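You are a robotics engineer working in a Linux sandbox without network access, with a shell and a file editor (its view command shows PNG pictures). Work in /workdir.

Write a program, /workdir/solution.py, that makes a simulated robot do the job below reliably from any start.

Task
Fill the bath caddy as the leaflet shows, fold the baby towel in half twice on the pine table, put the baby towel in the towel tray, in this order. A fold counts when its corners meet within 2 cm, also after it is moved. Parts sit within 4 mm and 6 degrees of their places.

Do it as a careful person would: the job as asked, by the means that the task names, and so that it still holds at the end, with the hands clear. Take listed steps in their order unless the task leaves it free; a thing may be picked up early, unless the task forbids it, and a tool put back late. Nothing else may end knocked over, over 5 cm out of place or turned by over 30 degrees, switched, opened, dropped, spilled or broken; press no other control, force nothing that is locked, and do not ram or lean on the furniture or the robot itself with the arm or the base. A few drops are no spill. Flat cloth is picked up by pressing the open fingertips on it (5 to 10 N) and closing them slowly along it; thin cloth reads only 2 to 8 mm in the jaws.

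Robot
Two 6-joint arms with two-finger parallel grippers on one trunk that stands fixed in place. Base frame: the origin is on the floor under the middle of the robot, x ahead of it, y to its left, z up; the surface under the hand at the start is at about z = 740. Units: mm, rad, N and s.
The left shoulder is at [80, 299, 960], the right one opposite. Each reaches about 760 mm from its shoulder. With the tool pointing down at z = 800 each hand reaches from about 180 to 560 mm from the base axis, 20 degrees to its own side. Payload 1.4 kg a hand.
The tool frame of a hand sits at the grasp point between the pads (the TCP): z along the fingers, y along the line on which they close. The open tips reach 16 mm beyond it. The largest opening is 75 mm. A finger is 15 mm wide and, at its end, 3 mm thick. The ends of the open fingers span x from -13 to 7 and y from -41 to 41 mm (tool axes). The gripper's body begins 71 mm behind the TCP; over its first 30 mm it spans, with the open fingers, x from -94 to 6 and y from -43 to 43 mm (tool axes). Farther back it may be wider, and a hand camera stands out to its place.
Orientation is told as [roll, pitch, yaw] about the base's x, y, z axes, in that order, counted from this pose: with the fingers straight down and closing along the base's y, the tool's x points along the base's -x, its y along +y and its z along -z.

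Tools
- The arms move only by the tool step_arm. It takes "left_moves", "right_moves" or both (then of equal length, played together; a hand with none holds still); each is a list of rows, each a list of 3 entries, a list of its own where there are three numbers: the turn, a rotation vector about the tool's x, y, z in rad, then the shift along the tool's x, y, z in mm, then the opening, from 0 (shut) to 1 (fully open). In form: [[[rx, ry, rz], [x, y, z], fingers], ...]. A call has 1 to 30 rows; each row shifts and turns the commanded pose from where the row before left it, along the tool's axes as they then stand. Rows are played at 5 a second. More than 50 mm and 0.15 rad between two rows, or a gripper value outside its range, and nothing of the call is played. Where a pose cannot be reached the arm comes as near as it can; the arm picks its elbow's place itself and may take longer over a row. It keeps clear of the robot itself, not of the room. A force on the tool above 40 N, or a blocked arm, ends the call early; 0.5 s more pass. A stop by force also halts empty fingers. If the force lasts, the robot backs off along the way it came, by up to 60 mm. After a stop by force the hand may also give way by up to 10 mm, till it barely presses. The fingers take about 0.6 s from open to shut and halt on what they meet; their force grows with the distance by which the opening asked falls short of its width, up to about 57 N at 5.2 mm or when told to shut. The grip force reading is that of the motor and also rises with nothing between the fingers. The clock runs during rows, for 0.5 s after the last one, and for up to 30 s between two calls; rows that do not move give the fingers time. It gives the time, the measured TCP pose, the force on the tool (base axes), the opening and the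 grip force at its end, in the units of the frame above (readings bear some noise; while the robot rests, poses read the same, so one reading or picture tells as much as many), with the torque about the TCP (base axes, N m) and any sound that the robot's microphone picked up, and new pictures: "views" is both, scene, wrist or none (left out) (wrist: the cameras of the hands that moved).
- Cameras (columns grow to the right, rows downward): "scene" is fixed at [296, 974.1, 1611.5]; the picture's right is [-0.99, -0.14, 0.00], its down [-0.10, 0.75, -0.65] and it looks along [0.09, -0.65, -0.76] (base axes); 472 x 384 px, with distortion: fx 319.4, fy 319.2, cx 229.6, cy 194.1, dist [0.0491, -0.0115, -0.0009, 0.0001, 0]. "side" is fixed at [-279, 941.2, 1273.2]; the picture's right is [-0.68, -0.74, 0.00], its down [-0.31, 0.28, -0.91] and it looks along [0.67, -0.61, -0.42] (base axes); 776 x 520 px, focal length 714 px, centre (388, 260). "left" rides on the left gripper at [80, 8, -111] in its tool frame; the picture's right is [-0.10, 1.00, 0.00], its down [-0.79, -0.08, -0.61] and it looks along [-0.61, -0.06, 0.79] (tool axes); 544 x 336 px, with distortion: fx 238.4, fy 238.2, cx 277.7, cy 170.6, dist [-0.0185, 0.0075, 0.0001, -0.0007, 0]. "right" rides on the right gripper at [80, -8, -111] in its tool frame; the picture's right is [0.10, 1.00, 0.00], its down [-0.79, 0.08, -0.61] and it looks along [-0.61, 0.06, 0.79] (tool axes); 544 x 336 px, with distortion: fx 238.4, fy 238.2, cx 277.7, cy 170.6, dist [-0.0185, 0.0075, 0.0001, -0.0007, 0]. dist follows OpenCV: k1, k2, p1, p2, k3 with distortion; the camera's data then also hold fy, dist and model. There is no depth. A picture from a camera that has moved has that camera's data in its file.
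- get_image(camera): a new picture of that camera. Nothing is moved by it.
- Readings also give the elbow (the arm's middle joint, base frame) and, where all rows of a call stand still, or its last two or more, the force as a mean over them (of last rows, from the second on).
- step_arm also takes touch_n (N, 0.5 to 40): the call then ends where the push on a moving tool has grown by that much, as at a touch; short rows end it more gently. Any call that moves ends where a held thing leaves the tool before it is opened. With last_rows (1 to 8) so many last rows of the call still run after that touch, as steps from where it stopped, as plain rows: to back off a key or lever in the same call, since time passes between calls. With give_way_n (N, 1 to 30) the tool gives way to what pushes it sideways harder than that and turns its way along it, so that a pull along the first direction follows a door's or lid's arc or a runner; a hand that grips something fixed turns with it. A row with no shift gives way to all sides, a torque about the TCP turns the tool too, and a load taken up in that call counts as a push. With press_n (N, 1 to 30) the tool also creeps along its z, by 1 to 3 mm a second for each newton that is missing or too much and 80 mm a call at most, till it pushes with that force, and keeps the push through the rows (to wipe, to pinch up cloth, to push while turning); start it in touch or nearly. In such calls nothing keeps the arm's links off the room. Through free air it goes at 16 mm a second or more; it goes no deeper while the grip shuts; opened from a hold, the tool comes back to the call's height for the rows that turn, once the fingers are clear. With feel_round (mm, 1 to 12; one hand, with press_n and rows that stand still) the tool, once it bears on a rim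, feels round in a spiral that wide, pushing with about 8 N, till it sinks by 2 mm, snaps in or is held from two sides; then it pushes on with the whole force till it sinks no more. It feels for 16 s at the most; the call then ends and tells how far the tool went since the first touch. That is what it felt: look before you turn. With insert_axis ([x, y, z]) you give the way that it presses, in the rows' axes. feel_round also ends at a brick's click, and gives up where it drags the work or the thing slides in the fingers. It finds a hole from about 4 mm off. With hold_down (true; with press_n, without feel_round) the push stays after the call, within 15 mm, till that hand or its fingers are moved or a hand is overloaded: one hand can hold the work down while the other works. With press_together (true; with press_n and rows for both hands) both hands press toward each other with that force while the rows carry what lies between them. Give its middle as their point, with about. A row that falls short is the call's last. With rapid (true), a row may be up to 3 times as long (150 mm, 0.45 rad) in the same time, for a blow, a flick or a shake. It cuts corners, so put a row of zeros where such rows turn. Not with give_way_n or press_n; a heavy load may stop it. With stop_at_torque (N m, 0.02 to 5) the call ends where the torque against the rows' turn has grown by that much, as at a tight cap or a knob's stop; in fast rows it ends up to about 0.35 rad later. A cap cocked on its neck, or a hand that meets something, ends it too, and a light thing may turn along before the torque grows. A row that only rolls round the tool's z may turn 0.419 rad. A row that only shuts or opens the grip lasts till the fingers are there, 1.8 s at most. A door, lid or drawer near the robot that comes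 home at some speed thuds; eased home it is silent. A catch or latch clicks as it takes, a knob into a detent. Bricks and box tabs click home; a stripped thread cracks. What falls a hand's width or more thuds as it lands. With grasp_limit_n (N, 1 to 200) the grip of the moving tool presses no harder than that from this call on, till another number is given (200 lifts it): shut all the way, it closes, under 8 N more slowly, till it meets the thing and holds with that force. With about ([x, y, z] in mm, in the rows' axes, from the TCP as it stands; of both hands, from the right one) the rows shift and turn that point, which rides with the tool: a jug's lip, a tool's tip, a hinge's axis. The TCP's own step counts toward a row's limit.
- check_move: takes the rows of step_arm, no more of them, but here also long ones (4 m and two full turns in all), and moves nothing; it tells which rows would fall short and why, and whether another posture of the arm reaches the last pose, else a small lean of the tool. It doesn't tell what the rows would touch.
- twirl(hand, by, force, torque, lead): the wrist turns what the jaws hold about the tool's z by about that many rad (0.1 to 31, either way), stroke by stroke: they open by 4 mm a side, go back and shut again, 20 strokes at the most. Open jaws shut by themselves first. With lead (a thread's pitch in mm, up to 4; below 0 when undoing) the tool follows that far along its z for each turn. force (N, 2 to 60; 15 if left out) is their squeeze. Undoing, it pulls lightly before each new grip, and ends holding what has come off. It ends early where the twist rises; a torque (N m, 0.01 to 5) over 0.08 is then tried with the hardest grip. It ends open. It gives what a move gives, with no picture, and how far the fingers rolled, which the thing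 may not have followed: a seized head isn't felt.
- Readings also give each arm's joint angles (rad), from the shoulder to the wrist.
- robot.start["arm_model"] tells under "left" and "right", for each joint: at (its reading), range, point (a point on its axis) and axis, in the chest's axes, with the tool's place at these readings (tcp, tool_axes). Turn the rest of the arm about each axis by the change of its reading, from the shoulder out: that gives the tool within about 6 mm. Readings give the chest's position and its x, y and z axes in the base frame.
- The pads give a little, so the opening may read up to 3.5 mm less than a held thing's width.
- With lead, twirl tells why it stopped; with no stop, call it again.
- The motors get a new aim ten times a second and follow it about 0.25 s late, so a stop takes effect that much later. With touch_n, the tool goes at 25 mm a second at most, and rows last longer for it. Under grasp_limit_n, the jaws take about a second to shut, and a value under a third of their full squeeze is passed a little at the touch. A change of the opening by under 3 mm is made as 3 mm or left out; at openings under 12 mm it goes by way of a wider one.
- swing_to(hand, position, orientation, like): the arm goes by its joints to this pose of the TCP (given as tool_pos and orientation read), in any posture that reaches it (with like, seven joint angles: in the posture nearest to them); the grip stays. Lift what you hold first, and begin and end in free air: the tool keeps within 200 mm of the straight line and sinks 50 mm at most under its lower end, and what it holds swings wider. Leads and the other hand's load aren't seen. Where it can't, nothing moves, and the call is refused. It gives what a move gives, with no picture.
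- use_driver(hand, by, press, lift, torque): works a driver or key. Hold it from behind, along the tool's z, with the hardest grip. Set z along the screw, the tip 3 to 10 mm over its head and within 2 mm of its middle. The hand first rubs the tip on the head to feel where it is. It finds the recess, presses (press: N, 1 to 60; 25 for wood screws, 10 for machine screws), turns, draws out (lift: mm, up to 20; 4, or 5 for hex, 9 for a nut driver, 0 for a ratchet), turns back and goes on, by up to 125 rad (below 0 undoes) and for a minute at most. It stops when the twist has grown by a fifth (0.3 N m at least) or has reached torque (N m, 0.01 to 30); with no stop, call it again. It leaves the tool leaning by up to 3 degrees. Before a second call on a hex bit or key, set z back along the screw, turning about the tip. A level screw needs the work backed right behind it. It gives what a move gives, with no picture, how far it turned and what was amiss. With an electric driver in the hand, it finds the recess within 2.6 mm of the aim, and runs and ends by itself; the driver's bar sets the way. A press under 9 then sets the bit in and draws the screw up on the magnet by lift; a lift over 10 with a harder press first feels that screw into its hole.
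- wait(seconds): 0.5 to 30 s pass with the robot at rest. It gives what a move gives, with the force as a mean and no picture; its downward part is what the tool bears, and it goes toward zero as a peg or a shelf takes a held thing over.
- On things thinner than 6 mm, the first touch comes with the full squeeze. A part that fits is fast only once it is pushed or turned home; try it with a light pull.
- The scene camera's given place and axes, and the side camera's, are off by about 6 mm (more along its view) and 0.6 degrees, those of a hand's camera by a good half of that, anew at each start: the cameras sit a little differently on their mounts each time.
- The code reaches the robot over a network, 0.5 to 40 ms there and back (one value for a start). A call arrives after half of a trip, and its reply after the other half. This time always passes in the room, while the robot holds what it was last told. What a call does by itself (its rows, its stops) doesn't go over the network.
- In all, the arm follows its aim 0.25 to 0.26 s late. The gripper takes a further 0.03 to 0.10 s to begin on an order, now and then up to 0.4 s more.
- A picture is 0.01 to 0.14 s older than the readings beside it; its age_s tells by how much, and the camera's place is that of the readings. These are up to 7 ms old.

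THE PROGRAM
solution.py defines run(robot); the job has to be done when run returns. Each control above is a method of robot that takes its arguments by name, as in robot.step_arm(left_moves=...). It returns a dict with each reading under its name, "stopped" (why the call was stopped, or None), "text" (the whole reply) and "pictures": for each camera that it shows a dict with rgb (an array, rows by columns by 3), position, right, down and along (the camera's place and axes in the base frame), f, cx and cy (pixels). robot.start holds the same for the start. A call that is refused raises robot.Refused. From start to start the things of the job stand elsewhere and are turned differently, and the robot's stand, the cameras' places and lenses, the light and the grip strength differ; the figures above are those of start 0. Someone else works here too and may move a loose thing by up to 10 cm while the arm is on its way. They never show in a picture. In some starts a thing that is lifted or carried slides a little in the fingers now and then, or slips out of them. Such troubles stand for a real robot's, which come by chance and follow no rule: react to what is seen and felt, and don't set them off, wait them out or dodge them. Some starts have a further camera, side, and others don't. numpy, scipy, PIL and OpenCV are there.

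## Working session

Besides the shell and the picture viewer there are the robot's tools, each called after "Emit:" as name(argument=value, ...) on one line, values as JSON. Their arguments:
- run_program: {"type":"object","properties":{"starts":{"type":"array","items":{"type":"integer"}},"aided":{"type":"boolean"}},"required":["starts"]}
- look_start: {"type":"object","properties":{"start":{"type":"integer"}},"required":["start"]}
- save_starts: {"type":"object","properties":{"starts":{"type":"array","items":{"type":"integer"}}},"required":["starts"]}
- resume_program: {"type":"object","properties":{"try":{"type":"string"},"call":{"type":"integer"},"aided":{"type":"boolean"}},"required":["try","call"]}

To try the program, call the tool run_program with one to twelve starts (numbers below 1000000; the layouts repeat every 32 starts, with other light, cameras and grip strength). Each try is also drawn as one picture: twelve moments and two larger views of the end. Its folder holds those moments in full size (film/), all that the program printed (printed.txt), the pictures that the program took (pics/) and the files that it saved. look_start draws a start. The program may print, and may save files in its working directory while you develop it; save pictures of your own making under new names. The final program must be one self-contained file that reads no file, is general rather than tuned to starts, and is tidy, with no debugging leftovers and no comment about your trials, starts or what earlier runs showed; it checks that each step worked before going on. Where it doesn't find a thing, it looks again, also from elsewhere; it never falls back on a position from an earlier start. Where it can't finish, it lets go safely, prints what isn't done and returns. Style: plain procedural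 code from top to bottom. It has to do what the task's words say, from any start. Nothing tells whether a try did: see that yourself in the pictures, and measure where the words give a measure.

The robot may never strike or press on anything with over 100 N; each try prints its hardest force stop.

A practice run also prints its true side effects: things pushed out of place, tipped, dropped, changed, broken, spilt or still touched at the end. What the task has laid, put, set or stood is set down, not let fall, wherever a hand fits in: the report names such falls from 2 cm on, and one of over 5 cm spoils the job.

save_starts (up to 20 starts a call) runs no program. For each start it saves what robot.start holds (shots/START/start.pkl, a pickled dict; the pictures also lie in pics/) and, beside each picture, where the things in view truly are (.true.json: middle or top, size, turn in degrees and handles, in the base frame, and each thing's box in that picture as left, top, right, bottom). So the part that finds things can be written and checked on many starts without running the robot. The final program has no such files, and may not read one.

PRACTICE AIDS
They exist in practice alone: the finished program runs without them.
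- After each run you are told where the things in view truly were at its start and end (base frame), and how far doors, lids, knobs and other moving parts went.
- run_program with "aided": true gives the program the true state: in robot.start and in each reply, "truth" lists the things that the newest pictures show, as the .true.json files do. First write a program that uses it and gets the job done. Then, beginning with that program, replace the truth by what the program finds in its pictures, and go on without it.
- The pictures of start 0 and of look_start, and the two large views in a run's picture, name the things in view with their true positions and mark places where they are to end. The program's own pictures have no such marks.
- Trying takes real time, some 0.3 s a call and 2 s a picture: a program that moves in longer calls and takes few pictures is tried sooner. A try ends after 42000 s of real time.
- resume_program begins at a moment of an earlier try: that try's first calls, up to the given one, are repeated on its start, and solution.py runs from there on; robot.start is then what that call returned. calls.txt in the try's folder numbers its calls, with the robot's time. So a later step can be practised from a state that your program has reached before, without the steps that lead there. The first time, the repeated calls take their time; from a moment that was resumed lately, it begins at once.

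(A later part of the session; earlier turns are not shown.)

```bash
cd /workdir && cat src/p1b_solids.py src/p2_cam.py src/p3_see.py
```

```text
# -------------------------------------------------------------------- solids
# A solid is a rounded box: the x and y of its middle, its half length and width,
# its corner radius, its foot and its top.

def gather(bodies):
    """The solids of (pose, solids) pairs as arrays."""
    rows = [(p + R @ [x, y, (foot + top) / 2], R, (length, width, (top - foot) / 2), radius)
            for (p, R), solids in bodies for x, y, length, width, radius, foot, top in solids]
    return Record(**dict(zip(("middles", "axes", "halves", "radii"), map(np.array, zip(*rows)))))


def clearance(spheres, solids):
    """The least gap between any sphere and any solid."""
    over = np.abs((spheres[None, :, :3] - solids.middles[:, None]) @ solids.axes) - solids.halves[:, None]
    x, y, z = over[..., 0] + solids.radii[:, None], over[..., 1] + solids.radii[:, None], over[..., 2]
    side = np.hypot(x.clip(0), y.clip(0)) + np.minimum(np.maximum(x, y), 0) - solids.radii[:, None]
    return (np.hypot(side.clip(0), z.clip(0)) + np.minimum(np.maximum(side, z), 0) - spheres[:, 3]).min()


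def screened(eye, points, solids):
    """Which points a solid hides from an eye."""
    if solids is None:
        return np.zeros(len(points), bool)
    start, way = (eye - solids.middles)[:, None] @ solids.axes, (points - eye) @ solids.axes + 1e-9
    a, b = (-solids.halves[:, None] - start) / way, (solids.halves[:, None] - start) / way
    enter, leave = np.minimum(a, b).max(2), np.maximum(a, b).min(2)
    return ((enter < leave) & (enter < 1) & (enter > 0)).any(0)

# ------------------------------------------------------------------- cameras

def view_of(picture):
    u, _, vt = np.linalg.svd(np.array([picture["right"], picture["down"], picture["along"]], float).T)
    return Record(rgb=np.ascontiguousarray(picture["rgb"]), p=np.array(picture["position"], float), R=u @ vt,
                  focal=np.array([picture["f"], picture.get("fy", picture["f"])], float),
                  centre=np.array([picture["cx"], picture["cy"]], float),
                  dist=np.array(picture.get("dist", np.zeros(5)), float),
                  hidden=np.zeros(picture["rgb"].shape[:2], bool))


def project(view, points, pose=None):
    """Pixels of points; those behind or far beside the camera land far outside the picture."""
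    p, R = pose or (view.p, view.R)
    local = (np.reshape(points, (-1, 3)) - p) @ R
    depth = np.maximum(local[:, 2], 1.0)
    x, y = local[:, 0] / depth, local[:, 1] / depth
    k1, k2, p1, p2 = view.dist[:4]
    r2 = np.minimum(x * x + y * y, 2.5)
    k = 1 + k1 * r2 + k2 * r2 * r2
    xy = np.c_[x * (k + 2 * p1 * y.clip(-2, 2) + 2 * p2 * x.clip(-2, 2)) + p2 * r2,
               y * (k + 2 * p1 * y.clip(-2, 2) + 2 * p2 * x.clip(-2, 2)) + p1 * r2]
    return xy.clip(-30, 30) * view.focal + view.centre


def on_level(view, pixels, z):
    """Where the rays through pixels meet the height z."""
    K = np.array([[view.focal[0], 0, view.centre[0]], [0, view.focal[1], view.centre[1]], [0, 0, 1]])
    xy = cv2.undistortPoints(np.reshape(pixels, (-1, 1, 2)).astype(float), K, view.dist)[:, 0]
    rays = np.c_[xy, np.ones(len(xy))] @ view.R.T
    return view.p + rays * ((z - view.p[2]) / np.minimum(rays[:, 2], -0.02))[:, None]


def sample(image, pixels):
    """Values of a float image between its pixels."""
    grid = np.reshape(pixels, (len(pixels), -1, 2)).astype(np.float32)
    values = cv2.remap(image, grid[..., 0], grid[..., 1], cv2.INTER_LINEAR, borderMode=cv2.BORDER_REPLICATE)
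    return values.reshape(np.shape(pixels)[:-1] + image.shape[2:])


def in_sight(view, pixels, border=3):
    height, width = view.hidden.shape
    col, row = np.moveaxis(np.asarray(pixels), -1, 0)
    inside = (col >= border) & (col < width - border) & (row >= border) & (row < height - border)
    return inside & ~view.hidden[row.clip(0, height - 1).astype(int), col.clip(0, width - 1).astype(int)]


def from_above(view, image, centre, size, z, scale):
    """The image as a map of the level z (rows along y, columns along x), and where that is in sight."""
    x, y = np.meshgrid(*(centre[k] + (np.arange(int(size[k] / scale)) - (int(size[k] / scale) - 1) / 2) * scale for k in (0, 1)))
    pixels = project(view, np.stack([x, y, np.full_like(x, z)], -1)).reshape(*x.shape, 2)
    return sample(image, pixels), in_sight(view, pixels, 1)


def gripper_mask(rgb):
    """The pixels of the black gripper, which reaches into the picture from below."""
    soft = cv2.GaussianBlur(rgb, (5, 5), 0).astype(np.float32)
    light, spread = soft.max(2), soft.max(2) - soft.min(2)
    limit = 0.42 * np.percentile(light[:len(light) // 2], 70)
    dark = cv2.morphologyEx(((light < limit) & (spread < 0.45 * limit)).astype(np.uint8), cv2.MORPH_OPEN, np.ones((3, 3)))
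    labels = cv2.connectedComponents(dark)[1]
    counts = np.bincount(labels[-30:, labels.shape[1] // 3:-labels.shape[1] // 3].ravel(), minlength=2)
    return cv2.dilate((labels == counts[1:].argmax() + 1).astype(np.uint8), np.ones((7, 7))) > 0


def look(arm):
    """A new picture of the hand's camera, with its calibrated pose."""
    take_readings(arm, arm.robot.wait(seconds=0.5))
    view = view_of(arm.robot.get_image(camera=arm.hand)["pictures"][arm.hand])
    view.angles, view.tool = gear_angles(arm), tool_pose(arm)
    view.p, view.R = view.tool[0] + view.tool[1] @ arm.mount[0], view.tool[1] @ arm.mount[1]
    view.hidden = gripper_mask(view.rgb)
    return balance(view)


def shifted(pose, change):
    """A pose moved by change: a shift, and a turn in mrad about its own origin."""
    return pose[0] + change[:3], rot(np.multiply(change[3:6], 1e-3)) @ pose[1]


def robust_step(J, residuals, scale, prior, prior_offset, worth=1.0):
    """The Gauss-Newton step under a Cauchy loss, and its information matrix."""
    step = np.zeros(J.shape[1])
    for _ in range(6):
        weights = worth / (1 + ((residuals + J @ step) / scale) ** 2) / scale ** 2
        information = J.T @ (J * weights[:, None])
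        step = -np.linalg.solve(information + prior, J.T @ (weights * residuals) + prior @ prior_offset)
    return step, information


def strongest(profiles, offsets):
    """The place and height of each profile's peak; the height is 0 where it lies at an end."""
    best = profiles.argmax(1)
    k, i = best.clip(1, len(offsets) - 2), np.arange(len(best))
    a, b, c = profiles[i, k - 1], profiles[i, k], profiles[i, k + 1]
    place = offsets[k] + (offsets[1] - offsets[0]) * np.clip((a - c) / (2 * (a - 2 * b + c) - 1e-6), -1, 1)
    return place, np.where(best == k, b, 0)


# ----------------------------------------------------------------- the caddy
# Its frame: the middle of its foot, x toward the small holes, y toward the bottles' row.

CADDY_HOLES = [(-101, 40, 21), (-45, 40, 19.5), (11, 40, 18), (67, 40, 16), (116, 37, 7.25), (116, -35, 8.25)]


def caddy_edges():
    """Points on the caddy's upper edges, the way to their bright side, and the walls that must face away."""
    points, bright, wall = [], [], []
    for x, y, radius in CADDY_HOLES:
        for a in np.linspace(0, 2 * np.pi, 24 if radius > 10 else 14, endpoint=False):
            points.append([x + radius * np.cos(a), y + radius * np.sin(a), 40])
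            bright.append([np.cos(a), np.sin(a), 0])
            wall.append(0)
    for a, b, z, toward, low in [((-133, 71), (133, 71), 40, (0, -1), 0), ((133, -71), (133, 71), 40, (-1, 0), 0),
                                 ((-133, 9), (-133, 71), 40, (1, 0), 0), ((99, -71), (133, -71), 40, (0, 1), 0),
                                 ((-123, 9), (91, 9), 40, (0, 1), 0), ((99, -71), (99, 9), 40, (1, 0), 0),
                                 ((-133, -70.5), (91, -70.5), 33, (0, 1), 1), ((-132.7, -70), (-132.7, -3), 33, (1, 0), 1)]:
        for t in np.linspace(0.06, 0.94, int(np.hypot(*np.subtract(a, b)) / 6.5)):
            points.append([*np.add(np.multiply(a, 1 - t), np.multiply(b, t)), z])
            bright.append([*toward, 0])
            wall.append(low)
    return np.array(points, float), np.array(bright, float), np.array(wall, bool)


CADDY_EDGES = caddy_edges()


def fit_caddy(view, pose, spread, searches, screens=None):
    """Fit the caddy's edges from a guess of its pose, whose six errors are about spread (mm, mrad).
    Gives the pose, the share of the edges in sight that agree, their number and the fit's information."""
    points, bright, low_wall = CADDY_EDGES
    image = cv2.GaussianBlur(view.rgb.min(2).astype(np.float32), (0, 0), 0.7)
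    prior = np.diag(np.r_[1 / np.square(spread), 6.0])
    change = np.zeros(7)
    for search in searches:
        p, R = shifted(pose, change)
        world, toward = points @ R.T + p, bright @ R.T
        pixels = project(view, world)
        along = project(view, world + 0.2 * np.cross(toward, R[:, 2])) - pixels
        along /= np.linalg.norm(along, axis=1)[:, None] + 1e-9
        normal = np.c_[-along[:, 1], along[:, 0]]
        normal *= np.sign(((project(view, world + 0.2 * toward) - pixels) * normal).sum(1))[:, None]
        offsets = np.arange(-search - 1, search + 1.01, 0.25)
        spots = pixels[:, None] + offsets[:, None] * normal[:, None]
        profiles = sum(sample(image, spots + k * along[:, None]) for k in (-1, 0, 1)) / 3
        found, contrast = strongest(profiles[:, 8:] - profiles[:, :-8], offsets[4:-4])
        seen = in_sight(view, pixels, 5) & ~screened(view.p, world, screens) & (~low_wall | (((view.p - world) * toward).sum(1) > 0))
        good = seen & (contrast > 12)
        if good.sum() < 25:
            return pose, 0.0, 0, np.zeros((6, 6))
        columns = [((project(view, points[good] @ Rk.T + pk) - pixels[good]) * normal[good]).sum(1) / 0.05
                   for pk, Rk in (shifted(pose, change + 0.05 * e) for e in np.eye(7)[:6])]
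        J = np.column_stack(columns + [np.ones(good.sum())])
        step, information = robust_step(J, change[6] - found[good], max(search / 4, 0.4), prior, change)
        residuals = change[6] - found[good] + J @ step
        change += step
    information = information[:6, :6] - np.outer(information[:6, 6], information[6, :6]) / (information[6, 6] + 6)
    agree = int((np.abs(residuals) < 0.7).sum())
    return shifted(pose, change), agree / seen.sum(), agree, information


def caddy_candidates(view, centre, size, yaws):
    """Poses at which a map of the picture looks like the caddy's top, best first."""
    white = cv2.GaussianBlur(view.rgb.min(2).astype(np.float32), (0, 0), 0.8)
    chart, seen = from_above(view, white, centre, size, TABLE + 40, 3.0)
    if seen.sum() < 2000:
        return []
    chart = np.where(seen, np.maximum(chart, 0.8 * np.median(chart[seen])), np.median(chart[seen])).astype(np.float32)
    found = []
    for yaw in yaws:
        def corners(points):
            return np.int32((np.array(points) @ rot_z(yaw)[:2, :2].T / 3 + 55) * 16)
        template = np.zeros((111, 111), np.float32)
        cv2.fillPoly(template, [corners([(-133, 71), (133, 71), (133, -71), (-133, -71)])], 0.6, shift=4)
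        cv2.fillPoly(template, [corners([(-133, 71), (133, 71), (133, -71), (99, -71), (99, 9), (-133, 9)])], 1, shift=4)
        for x, y, radius in CADDY_HOLES:
            cv2.circle(template, corners([(x, y)])[0].tolist(), int(radius * 16 / 3), 0, -1, shift=4)
        _, score, _, (col, row) = cv2.minMaxLoc(cv2.matchTemplate(chart, cv2.GaussianBlur(template, (0, 0), 1), cv2.TM_CCOEFF_NORMED))
        xy = centre[:2] + (np.array([col, row]) + 55 - (np.array(chart.shape[::-1]) - 1) / 2) * 3
        found.append((score, (np.r_[xy, TABLE], rot_z(yaw))))
    return [pose for score, pose in sorted(found, key=lambda item: -item[0]) if score > 0.3]


def search_caddy(view, centre, size, yaws, spread):
    """The best fit of the caddy within a part of the table, or None."""
    fits = [fit_caddy(view, pose, spread, (12, 9, 6, 6, 4, 3, 2, 2)) for pose in caddy_candidates(view, centre, size, yaws)[:5]]
    fits = [fit for fit in fits if fit[1] > 0.6 and fit[2] > 110]
    return max(fits, key=lambda fit: fit[2]) if fits else None


# --------------------------------------------------------------- calibration

def solve_calibration(arm, shots, caddy, caddy_spread):
    """Set the joint offsets, the shoulder's shift and the camera's mount that best explain the
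    caddy's fits in shots. Gives the caddy's pose."""
    arm.shift = np.zeros(3)
    working = [inverse(arm, shoulder(arm) + [x, 0, -150], tool_axes(0, 0.1)) for x in (300, 400)]

    def unpack(x):
        mount = (arm.given_mount[0] + x[9:12], rot(x[12:15] * 1e-3) @ arm.given_mount[1])
        return x[:6] * 1e-3, x[6:9], mount, shifted(caddy, [x[15], x[16], 0, 0, 0, x[17]])

    def residuals(x):
        offsets, shift, mount, (p, R) = unpack(x)
        out = [x[:6] / [15, 12, 15, 80, 50, 50], shift / 25, x[9:12] / 3.5, x[12:15] / 6.5, x[15:] / caddy_spread]
        out += [(forward(arm, q + offsets)[0] + shift - forward(arm, q)[0]) / 7 for q in working]
        for view, (seen_p, seen_R), weight in shots:
            tool_p, tool_R = forward(arm, view.angles + offsets)
            turn = tool_R @ mount[1] @ view.R.T
            miss = tool_p + shift + tool_R @ mount[0] + turn @ (seen_p - view.p) - p
            out.append(weight @ np.r_[miss, 1e3 * rot_vector(turn @ seen_R @ R.T)])
        return np.concatenate(out)

    arm.offsets, arm.shift, arm.mount, caddy = unpack(least_squares(residuals, np.zeros(18), loss="soft_l1", f_scale=2.0).x)
    return caddy


def calibration_postures(arm, caddy, count):
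    """Postures, as unlike each other as can be, from which the hand's camera sees the caddy."""
    random, found = np.random.default_rng(0), []
    nearest = max(230, np.linalg.norm((caddy[0] - shoulder(arm))[:2]) - 400)
    for _ in range(3000):
        turn = heading(arm, caddy[0])
        R = rot_z(turn) @ rot_y(-random.uniform(-0.1, 0.9)) @ rot_x(random.uniform(-0.35, 0.35)) @ tool_axes(random.uniform(-1.3, 1.3))
        p = caddy[0] + 30 * UP - R @ (random.uniform(nearest, nearest + 180) * np.array([-0.3, 0, 0.95]) + arm.mount[0])
        q = motors_for(arm, p, R)
        camera = p + R @ arm.mount[0]
        if (slack(q) > 0.08 and 1.2 < q[2] < 2.3 and min(p[2], camera[2] - 20) > 925 and 230 < p[0] < caddy[0][0] + 30
                and camera[0] > 190 and (p[1] > 150 if arm.side > 0 else p[1] < 260)):
            found.append(q)
    chosen = [arm.q]
    while found and len(chosen) <= count:
        gaps = np.linalg.norm((np.array(found)[:, None] - chosen) * [2, 1.5, 1, 1, 1.5, 0.6], axis=2).min(1)
        chosen.append(found.pop(gaps.argmax()))
    ordered = [chosen.pop(0)]
    while chosen:
        ordered.append(chosen.pop(int(np.argmin([np.abs(q - ordered[-1]).max() for q in chosen]))))
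    return ordered[1:]


def calibrate(arm, caddy, caddy_spread, count):
    """Calibrate the arm from several pictures of the caddy. Gives the caddy's pose."""
    shots, guess = [], caddy
    for q in calibration_postures(arm, caddy, count + 4):
        swing(arm, q)
        view = look(arm)
        fit = fit_caddy(view, guess, [10, 10, 10, 30, 30, 30], (10, 6, 4, 2, 2)) if len(shots) > 1 else None
        if fit is None or fit[1] < 0.7 or fit[2] < 110:
            fit = search_caddy(view, guess[0], (560, 560), yaw_of(guess[1]) + np.radians([-8, -4, 0, 4, 8]), [30, 30, 25, 90, 90, 90])
        if fit is not None:
            doubt = np.linalg.inv(fit[3] + 1e-6 * np.eye(6)) + np.diag(np.square([0.5, 0.5, 0.4, 1.5, 1.5, 1.5]))
            shots.append((view, fit[0], np.linalg.cholesky(np.linalg.inv(doubt)).T))
            guess = solve_calibration(arm, shots, caddy, caddy_spread)
        if len(shots) == count:
            break
    if len(shots) < 3:
        raise Trouble("the " + arm.hand + " hand's camera did not see the caddy well enough")
    return guess


def find_caddy(arm):
    """Look for the caddy from above, from one place after another."""
    for x, y in [(400, 350), (450, 250), (450, 480), (330, 350), (500, 350)]:
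        swing(arm, motors_for(arm, [x, y, 1000], tool_axes(0, 0.1 + max(x - 420, 0) * 0.003)))
        fit = search_caddy(look(arm), np.array([500, y]), (760, 860), np.radians(np.arange(0, 360, 6)), [30, 30, 25, 90, 90, 90])
        if fit is not None:
            return np.r_[fit[0][0][:2], TABLE], rot_z(yaw_of(fit[0][1]))
    raise Trouble("the caddy was not found")


# ------------------------------------------------------------ seeing things
# A thing is a list of convex parts, each with its corner points and its colours.

WOOD = np.float32([0.8, 0.675, 0.49])
HUES = {"yellow": (49, 9, 0.62), "orange": (21, 9, 0.66), "red": (0, 9, 0.52), "pink": (341, 11, 0.34),
        "lilac": (295, 50, 0.14), "blue": (216, 11, 0.42), "sky": (196, 14, 0.25), "teal": (165, 28, 0.24),
        "green": (108, 24, 0.42), "beech": (32, 7, 0.47), "pine": (35, 9, 0.24)}


def ramp(values, middle, width):
    return np.clip((values - middle) / width + 0.5, 0, 1)


def balance(view):
    """Give the view its picture with the light and the colour cast taken out, judged by the table's wood."""
    soft = cv2.GaussianBlur(view.rgb.astype(np.float32), (0, 0), 0.6) / 255
    hue, saturation, value = cv2.split(cv2.cvtColor(soft, cv2.COLOR_RGB2HSV))
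    wood = (hue > 22) & (hue < 48) & (saturation > 0.25) & (saturation < 0.62) & (value > 0.25) & ~view.hidden
    wood &= value > 0.8 * np.percentile(value[wood], 60) if wood.sum() > 500 else False
    view.image = soft * (WOOD / np.median(soft[wood], 0) if wood.any() else 1)
    view.hsv, view.maps = cv2.split(cv2.cvtColor(view.image, cv2.COLOR_RGB2HSV)), {}
    return view


def colour_map(view, colours):
    """How much each pixel has the first of some colours; the others count half."""
    if colours not in view.maps:
        hue, saturation, value = view.hsv
        if " " in colours:
            first, other = colours.split(" ", 1)
            chart = np.maximum(colour_map(view, first), 0.5 * colour_map(view, other))
        elif colours == "white":
            chart = ramp(-saturation, -0.2, 0.1) * ramp(value, 0.42, 0.15)
        else:
            middle, width, least = HUES[colours]
            chart = ramp(-np.abs(wrap(hue - middle, 360)), -width, 6) * ramp(saturation, least, 0.12) * ramp(value, 0.14, 0.08)
        view.maps[colours] = chart.astype(np.float32)
    return view.maps[colours]


def turned(*rings, sides=28):
    """The corner points of a turned shape with these (height, radius) rings."""
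    angles = np.linspace(0, 2 * np.pi, sides, endpoint=False)
    return np.array([[r * np.cos(a), r * np.sin(a), z] for z, r in rings for a in angles]) * [1.003, 1.003, 1]


def oval(centre, radii):
    angles = np.linspace(-np.pi / 2, np.pi / 2, 11)
    return turned(*zip(np.sin(angles), np.cos(angles)), sides=20) * 1.005 * np.array(radii) + centre


def block(length, width, *rings):
    """The corner points of a box with these (height, corner radius, inset) rings."""
    return np.array([[np.sign(np.cos(a)) * (length / 2 - r) + (r - inset) * np.cos(a),
                      np.sign(np.sin(a)) * (width / 2 - r) + (r - inset) * np.sin(a), z]
                     for z, r, inset in rings
                     for a in (np.arange(4)[:, None] * np.pi / 2 + np.linspace(0.01, np.pi / 2 - 0.01, 5)).ravel()])


def plate(length, width, height):
    return np.array([[x * length / 2, y * width / 2, z] for x in (-1, 1) for y in (-1, 1) for z in (0, height)])


def facing(view, parts, pose):
    """The parts, a plate as those of its faces that are not seen from behind or so slantwise that they shine."""
    points, colours = parts[0]
    if len(points) > 8:
        return parts
    eye = placed(view.p, invert(pose))
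    faces = [points[list(face)] for face in ((1, 5, 7, 3), (0, 2, 6, 4), (0, 1, 3, 2), (4, 6, 7, 5), (0, 4, 5, 1), (2, 3, 7, 6))]
    return [(face, colours) for face in faces if unit(face.mean(0) - points.mean(0)) @ unit(eye - face.mean(0)) > 0.13]


def hulls(view, parts, pose):
    """For each part, the corner points that bound it in the picture, and their pixels."""
    found = []
    for points, _ in parts:
        local = (placed(points, pose) - view.p) @ view.R
        order = cv2.convexHull(np.float32(local[:, :2] / np.maximum(local[:, 2:], 1)), returnPoints=False)[:, 0]
        found.append((points[order], project(view, placed(points[order], pose))))
    return found


def silhouette(view, parts, pose, grow=0):
    mask = np.zeros(view.hidden.shape, np.uint8)
    for _, pixels in hulls(view, parts, pose):
        cv2.fillPoly(mask, [np.int32(pixels * 4)], 1, shift=2)
    return cv2.dilate(mask, np.ones((2 * grow + 1, 2 * grow + 1))) > 0


def outline(view, parts, pose, screens):
    """For each part, points along the edges that it shows, their pixels, the way out of it and its colours."""
    parts = facing(view, parts, pose)
    rims = hulls(view, parts, pose)
    depths = [np.linalg.norm(placed(points.mean(0), pose) - view.p) for points, _ in parts]
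    edges = []
    for k, (points, pixels) in enumerate(rims):
        points, pixels = np.vstack([points, points[:1]]), np.vstack([pixels, pixels[:1]])
        run = np.r_[0, np.cumsum(np.linalg.norm(np.diff(pixels, axis=0), axis=1) + 1e-6)]
        at = np.linspace(0, run[-1], int(np.clip(run[-1] / 2.5, 12, 160)), endpoint=False)
        points, before, after = (np.column_stack([np.interp(at + lead, run, axis, period=run[-1]) for axis in points.T])
                                 for lead in (0, -0.7, 0.7))
        pixels = project(view, placed(points, pose))
        along = project(view, placed(after, pose)) - project(view, placed(before, pose))
        outward = along[:, ::-1] * [1, -1] / (np.linalg.norm(along, axis=1)[:, None] + 1e-9)
        keep = in_sight(view, pixels, 4) & ~screened(view.p, placed(points, pose), screens)
        for j, (_, other) in enumerate(rims):
            if j != k and (depths[j] < depths[k] or parts[j][1] == parts[k][1]):
                keep &= np.array([cv2.pointPolygonTest(np.float32(other), spot, True) < -0.8 for spot in pixels.tolist()])
        edges.append((points[keep], pixels[keep], outward[keep], parts[k][1]))
    return edges


def find_edges(view, colours, pixels, outward, search):
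    """How far out from each pixel the picture shows the edge of a part, and how sure that is (0 to 1)."""
    offsets = np.arange(-search - 3, search + 3.01, 0.5)
    spots = pixels[:, None] + offsets[:, None] * outward[:, None]
    along = outward[:, None, ::-1] * [1, -1]
    profiles = sum(sample(view.image, spots + k * along) for k in (-1, 0, 1)) / 3
    change = np.linalg.norm(profiles[:, 7:-3] - profiles[:, 3:-7], axis=2)
    colour = sample(colour_map(view, colours), spots)
    fitting = 0.15 + np.clip(np.maximum(colour[:, :-10], 0.8 * colour[:, 3:-7]) - colour[:, 10:], 0, 0.85)
    worth = np.minimum(change / 0.12, 1) * fitting
    peak = np.zeros(change.shape, bool)
    peak[:, 1:-1] = (change[:, 1:-1] >= change[:, :-2]) & (change[:, 1:-1] > change[:, 2:])
    k = (peak * worth * (1 + change) * (1 - 0.3 * np.abs(offsets[5:-5]) / search)).argmax(1).clip(1, change.shape[1] - 2)
    i = np.arange(len(k))
    a, b, c = change[i, k - 1], change[i, k], change[i, k + 1]
    return offsets[5 + k] + 0.25 * np.clip((a - c) / (a - 2 * b + c - 1e-6), -1, 1), (peak * worth)[i, k]


def freedom(pose, shifts, turns, frame=None):
    """The ways in which a pose may be wrong: so many mm along and mrad about the axes of a frame."""
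    origin, axes = frame or (pose[0], np.eye(3))
    ways = [np.r_[axis * size, 0, 0, 0] for axis, size in zip(axes.T, shifts)]
    return np.array(ways + [size * np.r_[np.cross(axis, pose[0] - origin) * 1e-3, axis] for axis, size in zip(axes.T, turns)]).T


def fit_outline(views, parts, pose, ways, screens, searches=(8, 5, 3, 2, 2), sheen=0.1):
    """Fit a thing's outline from a guess of its pose; sheen is by how many pixels its sides may seem to give way.
    Gives the pose, the share of the outline in sight that the pictures bear out, and the number of points in sight."""
    change = np.zeros(8)
    for search in searches:
        at = shifted(pose, ways @ change[:6])
        rows, gaps, weights, plain = [], [], [], []
        for view in views:
            for points, pixels, outward, colours in outline(view, parts, at, screens):
                if len(points):
                    found, sure = find_edges(view, colours, pixels, outward, search)
                    moves = [((project(view, placed(points, shifted(at, 0.05 * e))) - pixels) * outward).sum(1) / 0.05 for e in np.eye(6)]
                    rows.append(np.c_[np.column_stack(moves) @ ways, np.full(len(sure), 0.3), sheen * outward[:, 0] ** 2])
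                    gaps.append(rows[-1][:, 6:] @ change[6:] - found)
                    weights.append(sure)
                    plain.append(np.full(len(sure), 0.3 if colours == "beech" else 1))
        if sum(map(len, gaps)) < 12:
            return pose, 0.0, 0
        J, gaps, weights = np.vstack(rows), np.concatenate(gaps), np.concatenate(weights)
        step = robust_step(J, gaps, max(search / 3.5, 0.55), np.eye(8), change, weights / 2)[0]
        change += step
    agree = (np.abs(gaps + J @ step) < 1.1) * np.minimum(weights / 0.4, 1)
    return shifted(pose, ways @ change[:6]), np.average(agree, weights=np.concatenate(plain)), len(agree)
```

```bash
cd /workdir && cat src/p4_things.py src/p5_plan.py
```

```text
# ---------------------------------------------------------------- the things
# Each has its frame at the middle of its foot. A grip is the point that is held, how far the
# tips reach past it, the width there, the directions in which the jaws may close and how little
# it is liked. A release is a lift and a tilt off the place that make room for the fingers.

FLOOR = 6.0
YAWS = 24
ANY_WAY, ACROSS_Y, ACROSS_X = range(YAWS), (0, YAWS // 2), (YAWS // 4, 3 * YAWS // 4)


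def new_thing(name, place, parts, solids, grips, **traits):
    traits = dict(dict(alike=YAWS, socket=False, rim=34.0, foot=0.0, stand=None, squeeze=35.0, releases=[], fallen=[rot_x(np.pi / 2)]), **traits)
    return Record(name=name, place=np.array([*place, FLOOR]), parts=parts, solids=solids, grips=grips,
                  points=np.vstack([points for points, _ in parts]), pose=None, placed=False, alarms=0, **traits)


def bottle(name, colours, x, r, h):
    body = turned((0, r - 1.5), (1.5, r), (h - 40, r), (h - 31, 0.73 * r + 2.7), (h - 23.5, 0.36 * r + 6.4), (h - 18, 9.7))
    return new_thing(name, (x, 40), [(body, colours), (turned((h - 18, 12), (h - 2, 12), (h, 10)), "white")],
                     [(0, 0, r, r, r, 0, h - 32), (0, 0, *[r / 2 + 6.5] * 3, 0, h - 22), (0, 0, 12, 12, 12, 0, h)],
                     [((0, 0, z), 11, 2 * r, ANY_WAY, 0) for z in range(max(h - 48, 54), 52, -16)] + [((0, 0, h - 9), 8, 24, ANY_WAY, 4)], socket=True)


def divider(name, x):
    return new_thing(name, (x, -29), [(plate(4, 74, 46), "teal")], [(0, 0, 2, 37, 0, 0, 46)],
                     [((0, 0, 35), 14, 4, ACROSS_X, 0)], alike=2, socket=True, rim=27.0, foot=6.0, stand=(0, 0, 9, 28, 0, -6, 15),
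                     squeeze=45.0, fallen=[rot_y(np.pi / 2)])


def leaflet_parts():
    """The things for the caddy, in the leaflet's order."""
    body = np.maximum(oval((0, 0, 13.7), (25.5, 18.7, 18.4)), [-99, -99, 0])
    return [
        divider("first divider", -55), divider("second divider", 21),
        new_thing("soap", (-93, -29), [(block(52, 36, (0, 12, 1.5), (3, 12, 0.6), (12, 12, 0), (23, 12, 1.9)), "lilac")],
                  [(0, 0, 26, 18, 10, 0, 24)], [((0, 0, 12), 8, 36, ACROSS_Y, 0), ((0, 0, 14), 5, 52, ACROSS_X, 1)],
                  alike=2, squeeze=20.0, releases=[(9, rot_y(-0.12)), (13, rot_y(-0.12)), (18, rot_y(-0.08))]),
        new_thing("cream jar", (-17, -29), [(turned((34, 22.7), (44, 22.7), (46, 20.5)), "red"), (turned((0, 22.2), (34, 22.2)), "white")],
                  [(0, 0, 23, 23, 23, 0, 47)], [((0, 0, 38), 10, 46, ANY_WAY, 0)], fallen=[rot_x(np.pi / 2), rot_x(np.pi)]),
        new_thing("duck", (59, -29), [(body, "yellow"), (oval((11, 0, 37), [12] * 3), "yellow"), (oval((-21.3, 0, 25.6), [5.6] * 3), "yellow"),
                                      (oval((25.3, 0, 34.8), (4.9, 5.8, 2.6)), "orange")],
                  [(0, 0, 26, 19, 19, 0, 27), (11, 0, 12, 12, 12, 0, 49)],
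                  [((0, 0, 14), 10, 37, ACROSS_Y, 0), ((11, 0, 37), 6, 24, [k for k in ANY_WAY if k % 12 not in (4, 5, 6, 7, 8)], 3)],
                  alike=1, squeeze=8.0, fallen=[rot_x(1.4), rot_x(-1.4)]),
        bottle("bath foam bottle", "yellow white", -101, 20, 125), bottle("shampoo bottle", "blue", -45, 18.5, 118),
        bottle("body milk bottle", "pink white", 11, 17, 108), bottle("massage oil bottle", "green", 67, 15, 98),
        new_thing("hairbrush", (116, -35), [(oval((8.5, 0, 106), (7.4, 13, 10.5)), "white"), (oval((0, 0, 104), (6.2, 15.7, 15.7)), "beech"),
                                            (turned((0, 7.25), (80, 7.25), (88, 4.8)), "beech")],
                  [(0, 0, 7.5, 7.5, 7.5, 0, 88), (4, 0, 11, 15, 6, 88, 120)], [((3.5, 0, 104), 14, 20, ACROSS_X, 0)],
                  alike=1, socket=True, foot=5.0, stand=(0, 31, 22, 52, 0, -5, 27), fallen=[rot_y(-np.pi / 2), rot_y(np.pi / 2)]),
        new_thing("thermometer", (116, 37), [(turned((9.5, 4.8), (13.5, 6.25), (99, 6.25), (102.5, 5), (104, 3.5)), "orange")], [(0, 0, 6.5, 6.5, 6.5, 0, 104)],
                  [((0, 0, 60), 12, 13, ANY_WAY, 0), ((0, 0, 88), 12, 13, ANY_WAY, 2)], socket=True, foot=5.0, stand=(0, 0, 22, 22, 22, -5, 27))]


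CADDY_SOLIDS = [(0, 40, 133, 31, 0, 0, 40), (115, 0, 18, 71, 0, 0, 40), (0, -69, 133, 2, 0, 0, 33), (-131, 0, 2, 71, 0, 0, 33),
                *[(x, y, 7, 3.5, 0, 0, 33) for x in (-55, 21) for y in (-63.5, 5.5)]]
LEAFLET_SLOPE = 0.47
LEAFLET_SOLID = (100, 0, 100, 212, 0, 0, 300)
ROBOT_SOLIDS = [(40, 0, 120, 435, 0, 780, 864), (60, 300, 55, 55, 50, 860, 1000), (60, -300, 55, 55, 50, 860, 1000)]


def is_upright(pose):
    return pose[1][2, 2] > 0.97


def probe_scores(views, probes, spots, turn):
    """How well points of known colours bear out each of some places, for a thing turned so."""
    total, count = np.zeros(len(spots)), np.full(len(spots), 0.4)
    for view in views:
        for points, colours in probes:
            pixels = project(view, spots[:, None] + points @ turn.T).reshape(len(spots), -1, 2)
            seen = in_sight(view, pixels) / (len(points) * len(probes))
            total += (sample(colour_map(view, colours), pixels) * seen).sum(1)
            count += seen.sum(1)
    return total / count


def grid(centre, half_x, half_y, step):
    return centre + np.array([[x, y, 0] for x in np.arange(-half_x, half_x + 1, step) for y in np.arange(-half_y, half_y + 1, step)])


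def colour_spots(views, thing, height, known):
    """Places near which a picture shows a patch of the thing's colour, of about its size, each with that picture."""
    points, colours = thing.parts[0]
    size = np.sort(np.ptp(points, axis=0))[1:].prod()
    spots = []
    for view in views:
        patch = (colour_map(view, colours.split()[0]) > 0.5) & ~view.hidden
        _, _, stats, middles = cv2.connectedComponentsWithStats(cv2.morphologyEx(np.uint8(patch), cv2.MORPH_OPEN, np.ones((2, 2))))
        for area, spot in zip(stats[1:, 4], on_level(view, middles, TABLE + height)[1:]):
            share = area * (np.linalg.norm(spot - view.p) / view.focal[0]) ** 2 / size
            if area > 14 and 0.06 < share < 5 and 130 < spot[0] < 860 and -150 < spot[1] < 1000:
                spots.append((min(share, 1) - screened(view.p, 3 * spot[None] - 2 * view.p, known)[0], spot, view))
    chosen = []
    for _, spot, view in sorted(spots, key=lambda item: -item[0]):
        if all(np.linalg.norm(spot - other) > 25 or view is not seen_in for other, seen_in in chosen):
            chosen.append((spot, view))
    return chosen[:18]


def fit_resting(views, thing, pose, spread, screens):
    """Fit a resting thing in each picture. Gives the best picture's pose and share, the most points
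    in sight, and how much all the pictures together speak for it."""
    tilt, rise = (5, 1.5) if is_upright(pose) else (120, 4)
    fits = [fit_outline([view], thing.parts, pose, freedom(pose, [spread, spread, rise], [tilt, tilt, 20 * spread]), screens, (12, 8, 5, 3, 2, 2))
            for view in views if in_sight(view, project(view, placed(thing.points, pose))).any()]
    pose, share, _ = max(fits, key=lambda fit: (fit[1] - 0.3) * min(fit[2], 70), default=(pose, 0, 0))
    return Record(pose=pose, share=share, count=max((fit[2] for fit in fits), default=0),
                  support=sum((fit[1] - 0.3) * min(fit[2], 70) for fit in fits))


def search_thing(views, thing, tip, others, hints):
    """The best fit of a thing anywhere on the table, standing (tip is no turn) or tipped over, or None."""
    standing = tip[2, 2] > 0.9
    lift = thing.foot if standing else -(thing.points @ tip[2]).min()
    middle, solids = thing.parts[0][0].mean(0), gather(others)
    random = np.random.default_rng(0)
    probes = [(random.dirichlet(np.full(len(points), 1.2 / len(points)), 30) @ points, colours) for points, colours in thing.parts]
    yaws = np.linspace(0, 2 * np.pi / (thing.alike if standing else 1), 1 if standing and thing.alike == YAWS else YAWS, endpoint=False)

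    def is_free(pose):
        return clearance(np.array([[*placed(middle, pose), 0]]), solids) > 2

    guesses = []
    for spot, view in colour_spots(views, thing, lift + middle @ tip[2], solids) + [(spot, None) for spot in hints]:
        options = []
        for turn in (rot_z(yaw) @ tip for yaw in yaws):
            spots = grid(np.r_[(spot - turn @ middle)[:2], TABLE + lift], *[21 if len(yaws) > 1 else 48] * 2, 3)
            scores = probe_scores(views, probes, spots, turn) + (probe_scores([view], probes, spots, turn) if view else 0.5)
            options.append((scores.max(), (spots[scores.argmax()], turn)))
        guesses += sorted((option for option in options if is_free(option[1])), key=lambda item: -item[0])[:3]
    fits = [fit_resting(views, thing, pose, 10, gather(others + [(pose, [thing.stand])]) if standing and thing.stand else solids)
            for score, pose in sorted(guesses, key=lambda item: -item[0])[:14] if score > 0.6]
    return max((fit for fit in fits if is_free(fit.pose) and fit.share > 0.45 and fit.support > 6), key=lambda fit: fit.support, default=None)


def find_leaflet(views):
    """The pose of the leaflet's foot: white above it, wood before and beside it."""
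    margin = [[LEAFLET_SLOPE * z, y, z] for z in (7, 14) for y in range(-200, 201, 25)] + [[LEAFLET_SLOPE * z, y, z] for z in (40, 80, 120) for y in (-203, 203)]
    wood = [[-9, y, 0] for y in range(-200, 201, 25)] + [[x, y, 0] for x in (0, 5, 10, 15) for y in (-222, 222)]
    probes = [(np.array(margin, float), "white"), (np.array(wood, float), "pine")]
    spots = grid(np.array([700, 400, TABLE]), 200, 300, 10)
    scores = [(probe_scores(views, probes, spots, rot_z(yaw)), yaw) for yaw in np.radians(np.arange(-36, 37, 3))]
    best, yaw = max(scores, key=lambda item: item[0].max())
    return (spots[best.argmax()], rot_z(yaw)), best.max()


# ------------------------------------------------------------------ planning

LEANS = np.arange(-1.3, 1.31, 0.1)
APPROACH = 70.0
GRIP_GAP, RELEASE_GAP = 7.0, 2.0
PALM = np.array([[x, y, -70, 17] for x in (-79, -56, -32, -9) for y in (-28, 0, 28)] + [[-44, 0, z, 33] for z in (-100, -130, -166)]
                + [[x, 8, -125, 16] for x in (5, 30, 55)] + [[88, 8, -118, 23]], float)


def finger_spheres(opening):
    """Spheres (x, y, z, radius) that fill the two fingers."""
    spheres = []
    for z in (14.5, 10, 5, 0, -6, -13, -21, -30, -40, -52):
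        radius = np.interp(z, [-47, -27, -7, 3, 16], [23, 15, 9, 6, 3]) / 2
        back = np.interp(z, [-48, -42, -33, -7, 16], [-93, -63, -45, -23, -5])
        spheres += [[x, side * (opening / 2 + radius), z, radius] for side in (1, -1)
                    for x in np.linspace(back + radius, 7 - radius, int((7 - back) / max(2 * radius, 7)) + 2)]
    return np.array(spheres)


def hand_spheres(opening):
    return np.vstack([finger_spheres(opening), PALM])


def arm_spheres(arm, q, spheres):
    """The tool's spheres and those of the wrist and forearm, in the room."""
    p, R, points, axes = chain(arm, q + arm.offsets)
    links = [[*points[4] - 63 * axes[4], 42], [*points[3], 48], [*0.7 * points[3] + 0.3 * points[2], 45]]
    return np.vstack([np.c_[spheres[:, :3] @ R.T + p, spheres[:, 3]], links])


def bodies(world, but=()):
    """The pose and solids of all that is known to stand about."""
    found = [((np.zeros(3), np.eye(3)), ROBOT_SOLIDS), (world.caddy, CADDY_SOLIDS), *world.stands.values()]
    if world.leaflet is not None:
        found.append(((world.leaflet[0], world.leaflet[1] @ rot_y(np.arctan(LEAFLET_SLOPE))), [LEAFLET_SOLID]))
    return found + [(thing.pose, thing.solids) for thing in world.things
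                    if thing.pose is not None and all(thing is not other for other in but)]


def obstacles(world, but=()):
    return gather(bodies(world, but))


def lowest(spheres):
    return (spheres[:, 2] - spheres[:, 3]).min()


def grasps_of(thing):
    """Every way to hold a thing, with the tool's pose in the thing's frame; those that leave its foot out of sight are disliked."""
    own = gather([((np.zeros(3), np.eye(3)), thing.solids)])
    grasps = []
    for number, (point, bite, width, ways, dislike) in enumerate(thing.grips):
        for way in ways:
            for step, lean in enumerate(LEANS):
                R = tool_axes(2 * np.pi * way / YAWS, lean)
                p = point - R[:, 2] * (16 - bite)
                if clearance(np.c_[PALM[:, :3] @ R.T + p, PALM[:, 3]], own) > 1:
                    across, _, along = (placed(thing.points, invert((p, R))) - [80, 8, -111]).T
                    unseen = np.clip(((across / along).max() + 0.12) / 0.03, 0, 3) ** 2
                    grasps.append(Record(key=(number, way, step), tool=(p, R), point=np.array(point, float), width=width, dislike=dislike + unseen))
    return grasps


def grasp_cost(arm, solids, pose, grasp, spheres, lift):
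    """How awkward it is to come to a thing at this pose with open jaws, and to lift it; inf if it can't be done."""
    p, R = compose(pose, grasp.tool)
    if R[2, 2] > -0.2 or abs(R[2, 1]) > 0.3:
        return np.inf
    postures = []
    for offset in (0 * UP, lift * UP, -APPROACH * R[:, 2], lift / 2 * UP, -APPROACH / 2 * R[:, 2]):
        postures.append(motors_for(arm, p + offset, R))
        if slack(postures[-1]) < 0.035:
            return np.inf
    spheres = np.vstack([arm_spheres(arm, q, spheres) for q in postures])
    free, room = clearance(spheres, solids), min(map(slack, postures))
    if free < 0 or lowest(spheres) < TABLE + 0.5:
        return np.inf
    return ((max(10 - free, 0) / 3) ** 2 + (max(0.15 - room, 0) / 0.07) ** 2 + (max(1.15 - min(q[2] for q in postures), 0) / 0.25) ** 2
            + 3 * (1 + R[2, 2]) * (3 if R[2, 0] > 0 else 1) + (postures[0][5] / 2) ** 2)


def grasp_costs(arm, solids, pose, grasps, gap, lift):
    hands = {width: hand_spheres(min(width + 2 * gap, 75)) for width in {grasp.width for grasp in grasps}}
    return np.array([grasp_cost(arm, solids, pose, grasp, hands[grasp.width], lift) for grasp in grasps])


def ways_to_put(arm, solids, thing, grasps, pose, lift):
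    """For each grasp, the cost of setting the thing at a pose or at the best one that is alike, and that pose."""
    costs = dict(zip((grasp.key for grasp in grasps), grasp_costs(arm, solids, pose, grasps, RELEASE_GAP, lift)))
    best = [min((costs.get((number, (way + turn) % YAWS, step), np.inf), turn) for turn in range(0, YAWS, YAWS // thing.alike))
            for number, way, step in (grasp.key for grasp in grasps)]
    return np.array([cost for cost, _ in best]), [(pose[0], pose[1] @ rot_z(2 * np.pi * turn / YAWS)) for _, turn in best]


def place_of(caddy, thing):
    return compose(caddy, (thing.place, np.eye(3)))


def cheapest(picks, puts, grasps, final):
    costs, poses = puts
    k = (picks + costs).argmin()
    return Record(cost=picks[k] + costs[k], grasp=grasps[k], goal=poses[k], final=final)


def free_spot(solids, avoid=()):
    """An empty spot of the table within easy reach, away from the points to avoid."""
    def worth(spot):
        gap = min([clearance(np.array([[*spot + 20 * UP, 0]]), solids), *(np.linalg.norm(spot - point) - 130 for point in avoid)])
        return min(gap, 90) - 0.1 * np.linalg.norm(spot[:2] - [350, 350])
    return max(grid(np.array([430, 500, TABLE]), 90, 240, 15), key=worth)


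def halts(thing, solids):
    """Standing poses at which a thing may be gripped anew: turned where it stands, or at a free spot."""
    poses = []
    if is_upright(thing.pose) and thing.alike < YAWS:
        poses += [(thing.pose[0], rot_z(turn) @ thing.pose[1]) for turn in np.radians([-120, -90, -60, -30, 30, 60, 90, 120])]
    if not thing.foot:
        spot = free_spot(solids)
        poses += [(spot, rot_z(yaw)) for yaw in np.arange(0, 2 * np.pi / thing.alike - 0.01, np.pi / 6)]
    return poses


def plan_transfer(arm, world, thing, gone=()):
    """The grasp for a thing and the pose to bring it to: its place or, where no grasp does for both, a halt on the way."""
    solids, grasps = obstacles(world, [thing, *gone]), grasps_of(thing)
    dislikes = np.array([grasp.dislike for grasp in grasps])
    picks = grasp_costs(arm, solids, thing.pose, grasps, GRIP_GAP, 45) + dislikes
    puts = []
    for lift, tilt in [(0, np.eye(3)), *thing.releases]:
        costs, poses = ways_to_put(arm, solids, thing, grasps, compose(place_of(world.caddy, thing), (lift * UP, tilt)), 50 - lift)
        puts.append((costs + lift / 3, poses))
    plans = [cheapest(picks, put, grasps, True) for put in puts]
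    last = np.min([costs for costs, _ in puts], 0) + dislikes
    if min(plan.cost for plan in plans) > 10 + picks.min() + last.min():
        for halt in halts(thing, solids):
            costs, poses = ways_to_put(arm, solids, thing, grasps, halt, 30)
            if halt[0] is thing.pose[0]:
                costs, poses = grasp_costs(arm, solids, halt, grasps, GRIP_GAP, 5), [halt] * len(grasps)
            plans.append(cheapest(picks, (costs, poses), grasps, False))
            if np.isfinite(plans[-1].cost):
                plans[-1].cost += 8 + (grasp_costs(arm, solids, halt, grasps, GRIP_GAP, 45) + last).min()
    return min(plans, key=lambda plan: plan.cost)


def plan_aside(arm, world, thing, avoid):
    solids, grasps = obstacles(world, [thing]), grasps_of(thing)
    picks = grasp_costs(arm, solids, thing.pose, grasps, GRIP_GAP, 45) + [grasp.dislike for grasp in grasps]
    spot = free_spot(solids, avoid)
    return min((cheapest(picks, ways_to_put(arm, solids, thing, grasps, (spot, rot_z(yaw)), 30), grasps, False)
                for yaw in np.arange(0, 2 * np.pi / thing.alike - 0.01, np.pi / 4)), key=lambda plan: plan.cost)


def next_move(arm, world, thing):
    """The thing to move and its plan: this one, or first another that stands in the hand's way."""
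    plan = plan_transfer(arm, world, thing)
    ends = [thing.pose[0], place_of(world.caddy, thing)[0]]
    ends += [end - 120 * rot_z(heading(arm, end))[:, 0] for end in ends]
    loose = [other for other in world.things if other is not thing and other.pose is not None and not other.placed and not other.foot]
    loose.sort(key=lambda other: min(np.linalg.norm(other.pose[0] - end) for end in ends))
    for count in range(1, len(loose) + 1 if plan.cost > 20 else 0):
        if plan_transfer(arm, world, thing, loose[:count]).cost < min(plan.cost - 12, 30):
            aside = plan_aside(arm, world, loose[count - 1], ends)
            if np.isfinite(aside.cost):
                return loose[count - 1], aside
    if not np.isfinite(plan.cost):
        raise Trouble("no way to grip the " + thing.name + " was found")
    return thing, plan


def raised(arm, q, spheres, height):
    """A posture above the given one in which the spheres are over a height, leaning as far as that takes."""
    p, R = forward(arm, q + arm.offsets)
    turn = rot_z(heading(arm, p))
    for lean in sorted(np.arange(-0.7, 0.91, 0.05), key=abs):
        leaned = turn @ rot_y(-lean) @ turn.T @ R
        rise = max(height - p[2] - ((spheres[:, :3] @ leaned[2]) - spheres[:, 3]).min(), 0)
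        above = motors_for(arm, p + rise * UP, leaned)
        if slack(above) > 0.02:
            return above
    return q


def route(arm, solids, spheres, goal, least):
    """Postures to a goal on the lowest way over a least height that keeps the spheres clear."""
    def gap(q):
        body = arm_spheres(arm, q, spheres)
        return min(clearance(body, solids), lowest(body) - TABLE)

    wanted, ways = min(22, gap(arm.q) - 2, gap(goal) - 2), []
    for height in np.arange(least, TABLE + 231, 20):
        stops = [arm.q, raised(arm, arm.q, spheres, height), raised(arm, goal, spheres, height), goal]
        legs = [joint_line(a, b, 0.06) for a, b in zip(stops, stops[1:])]
        ways.append((min(min(map(gap, legs[0] + legs[2])) - wanted, min(map(gap, legs[1])) - 22), legs))
        if ways[-1][0] >= 0:
            break
    return max(ways, key=lambda way: way[0])[1]
```

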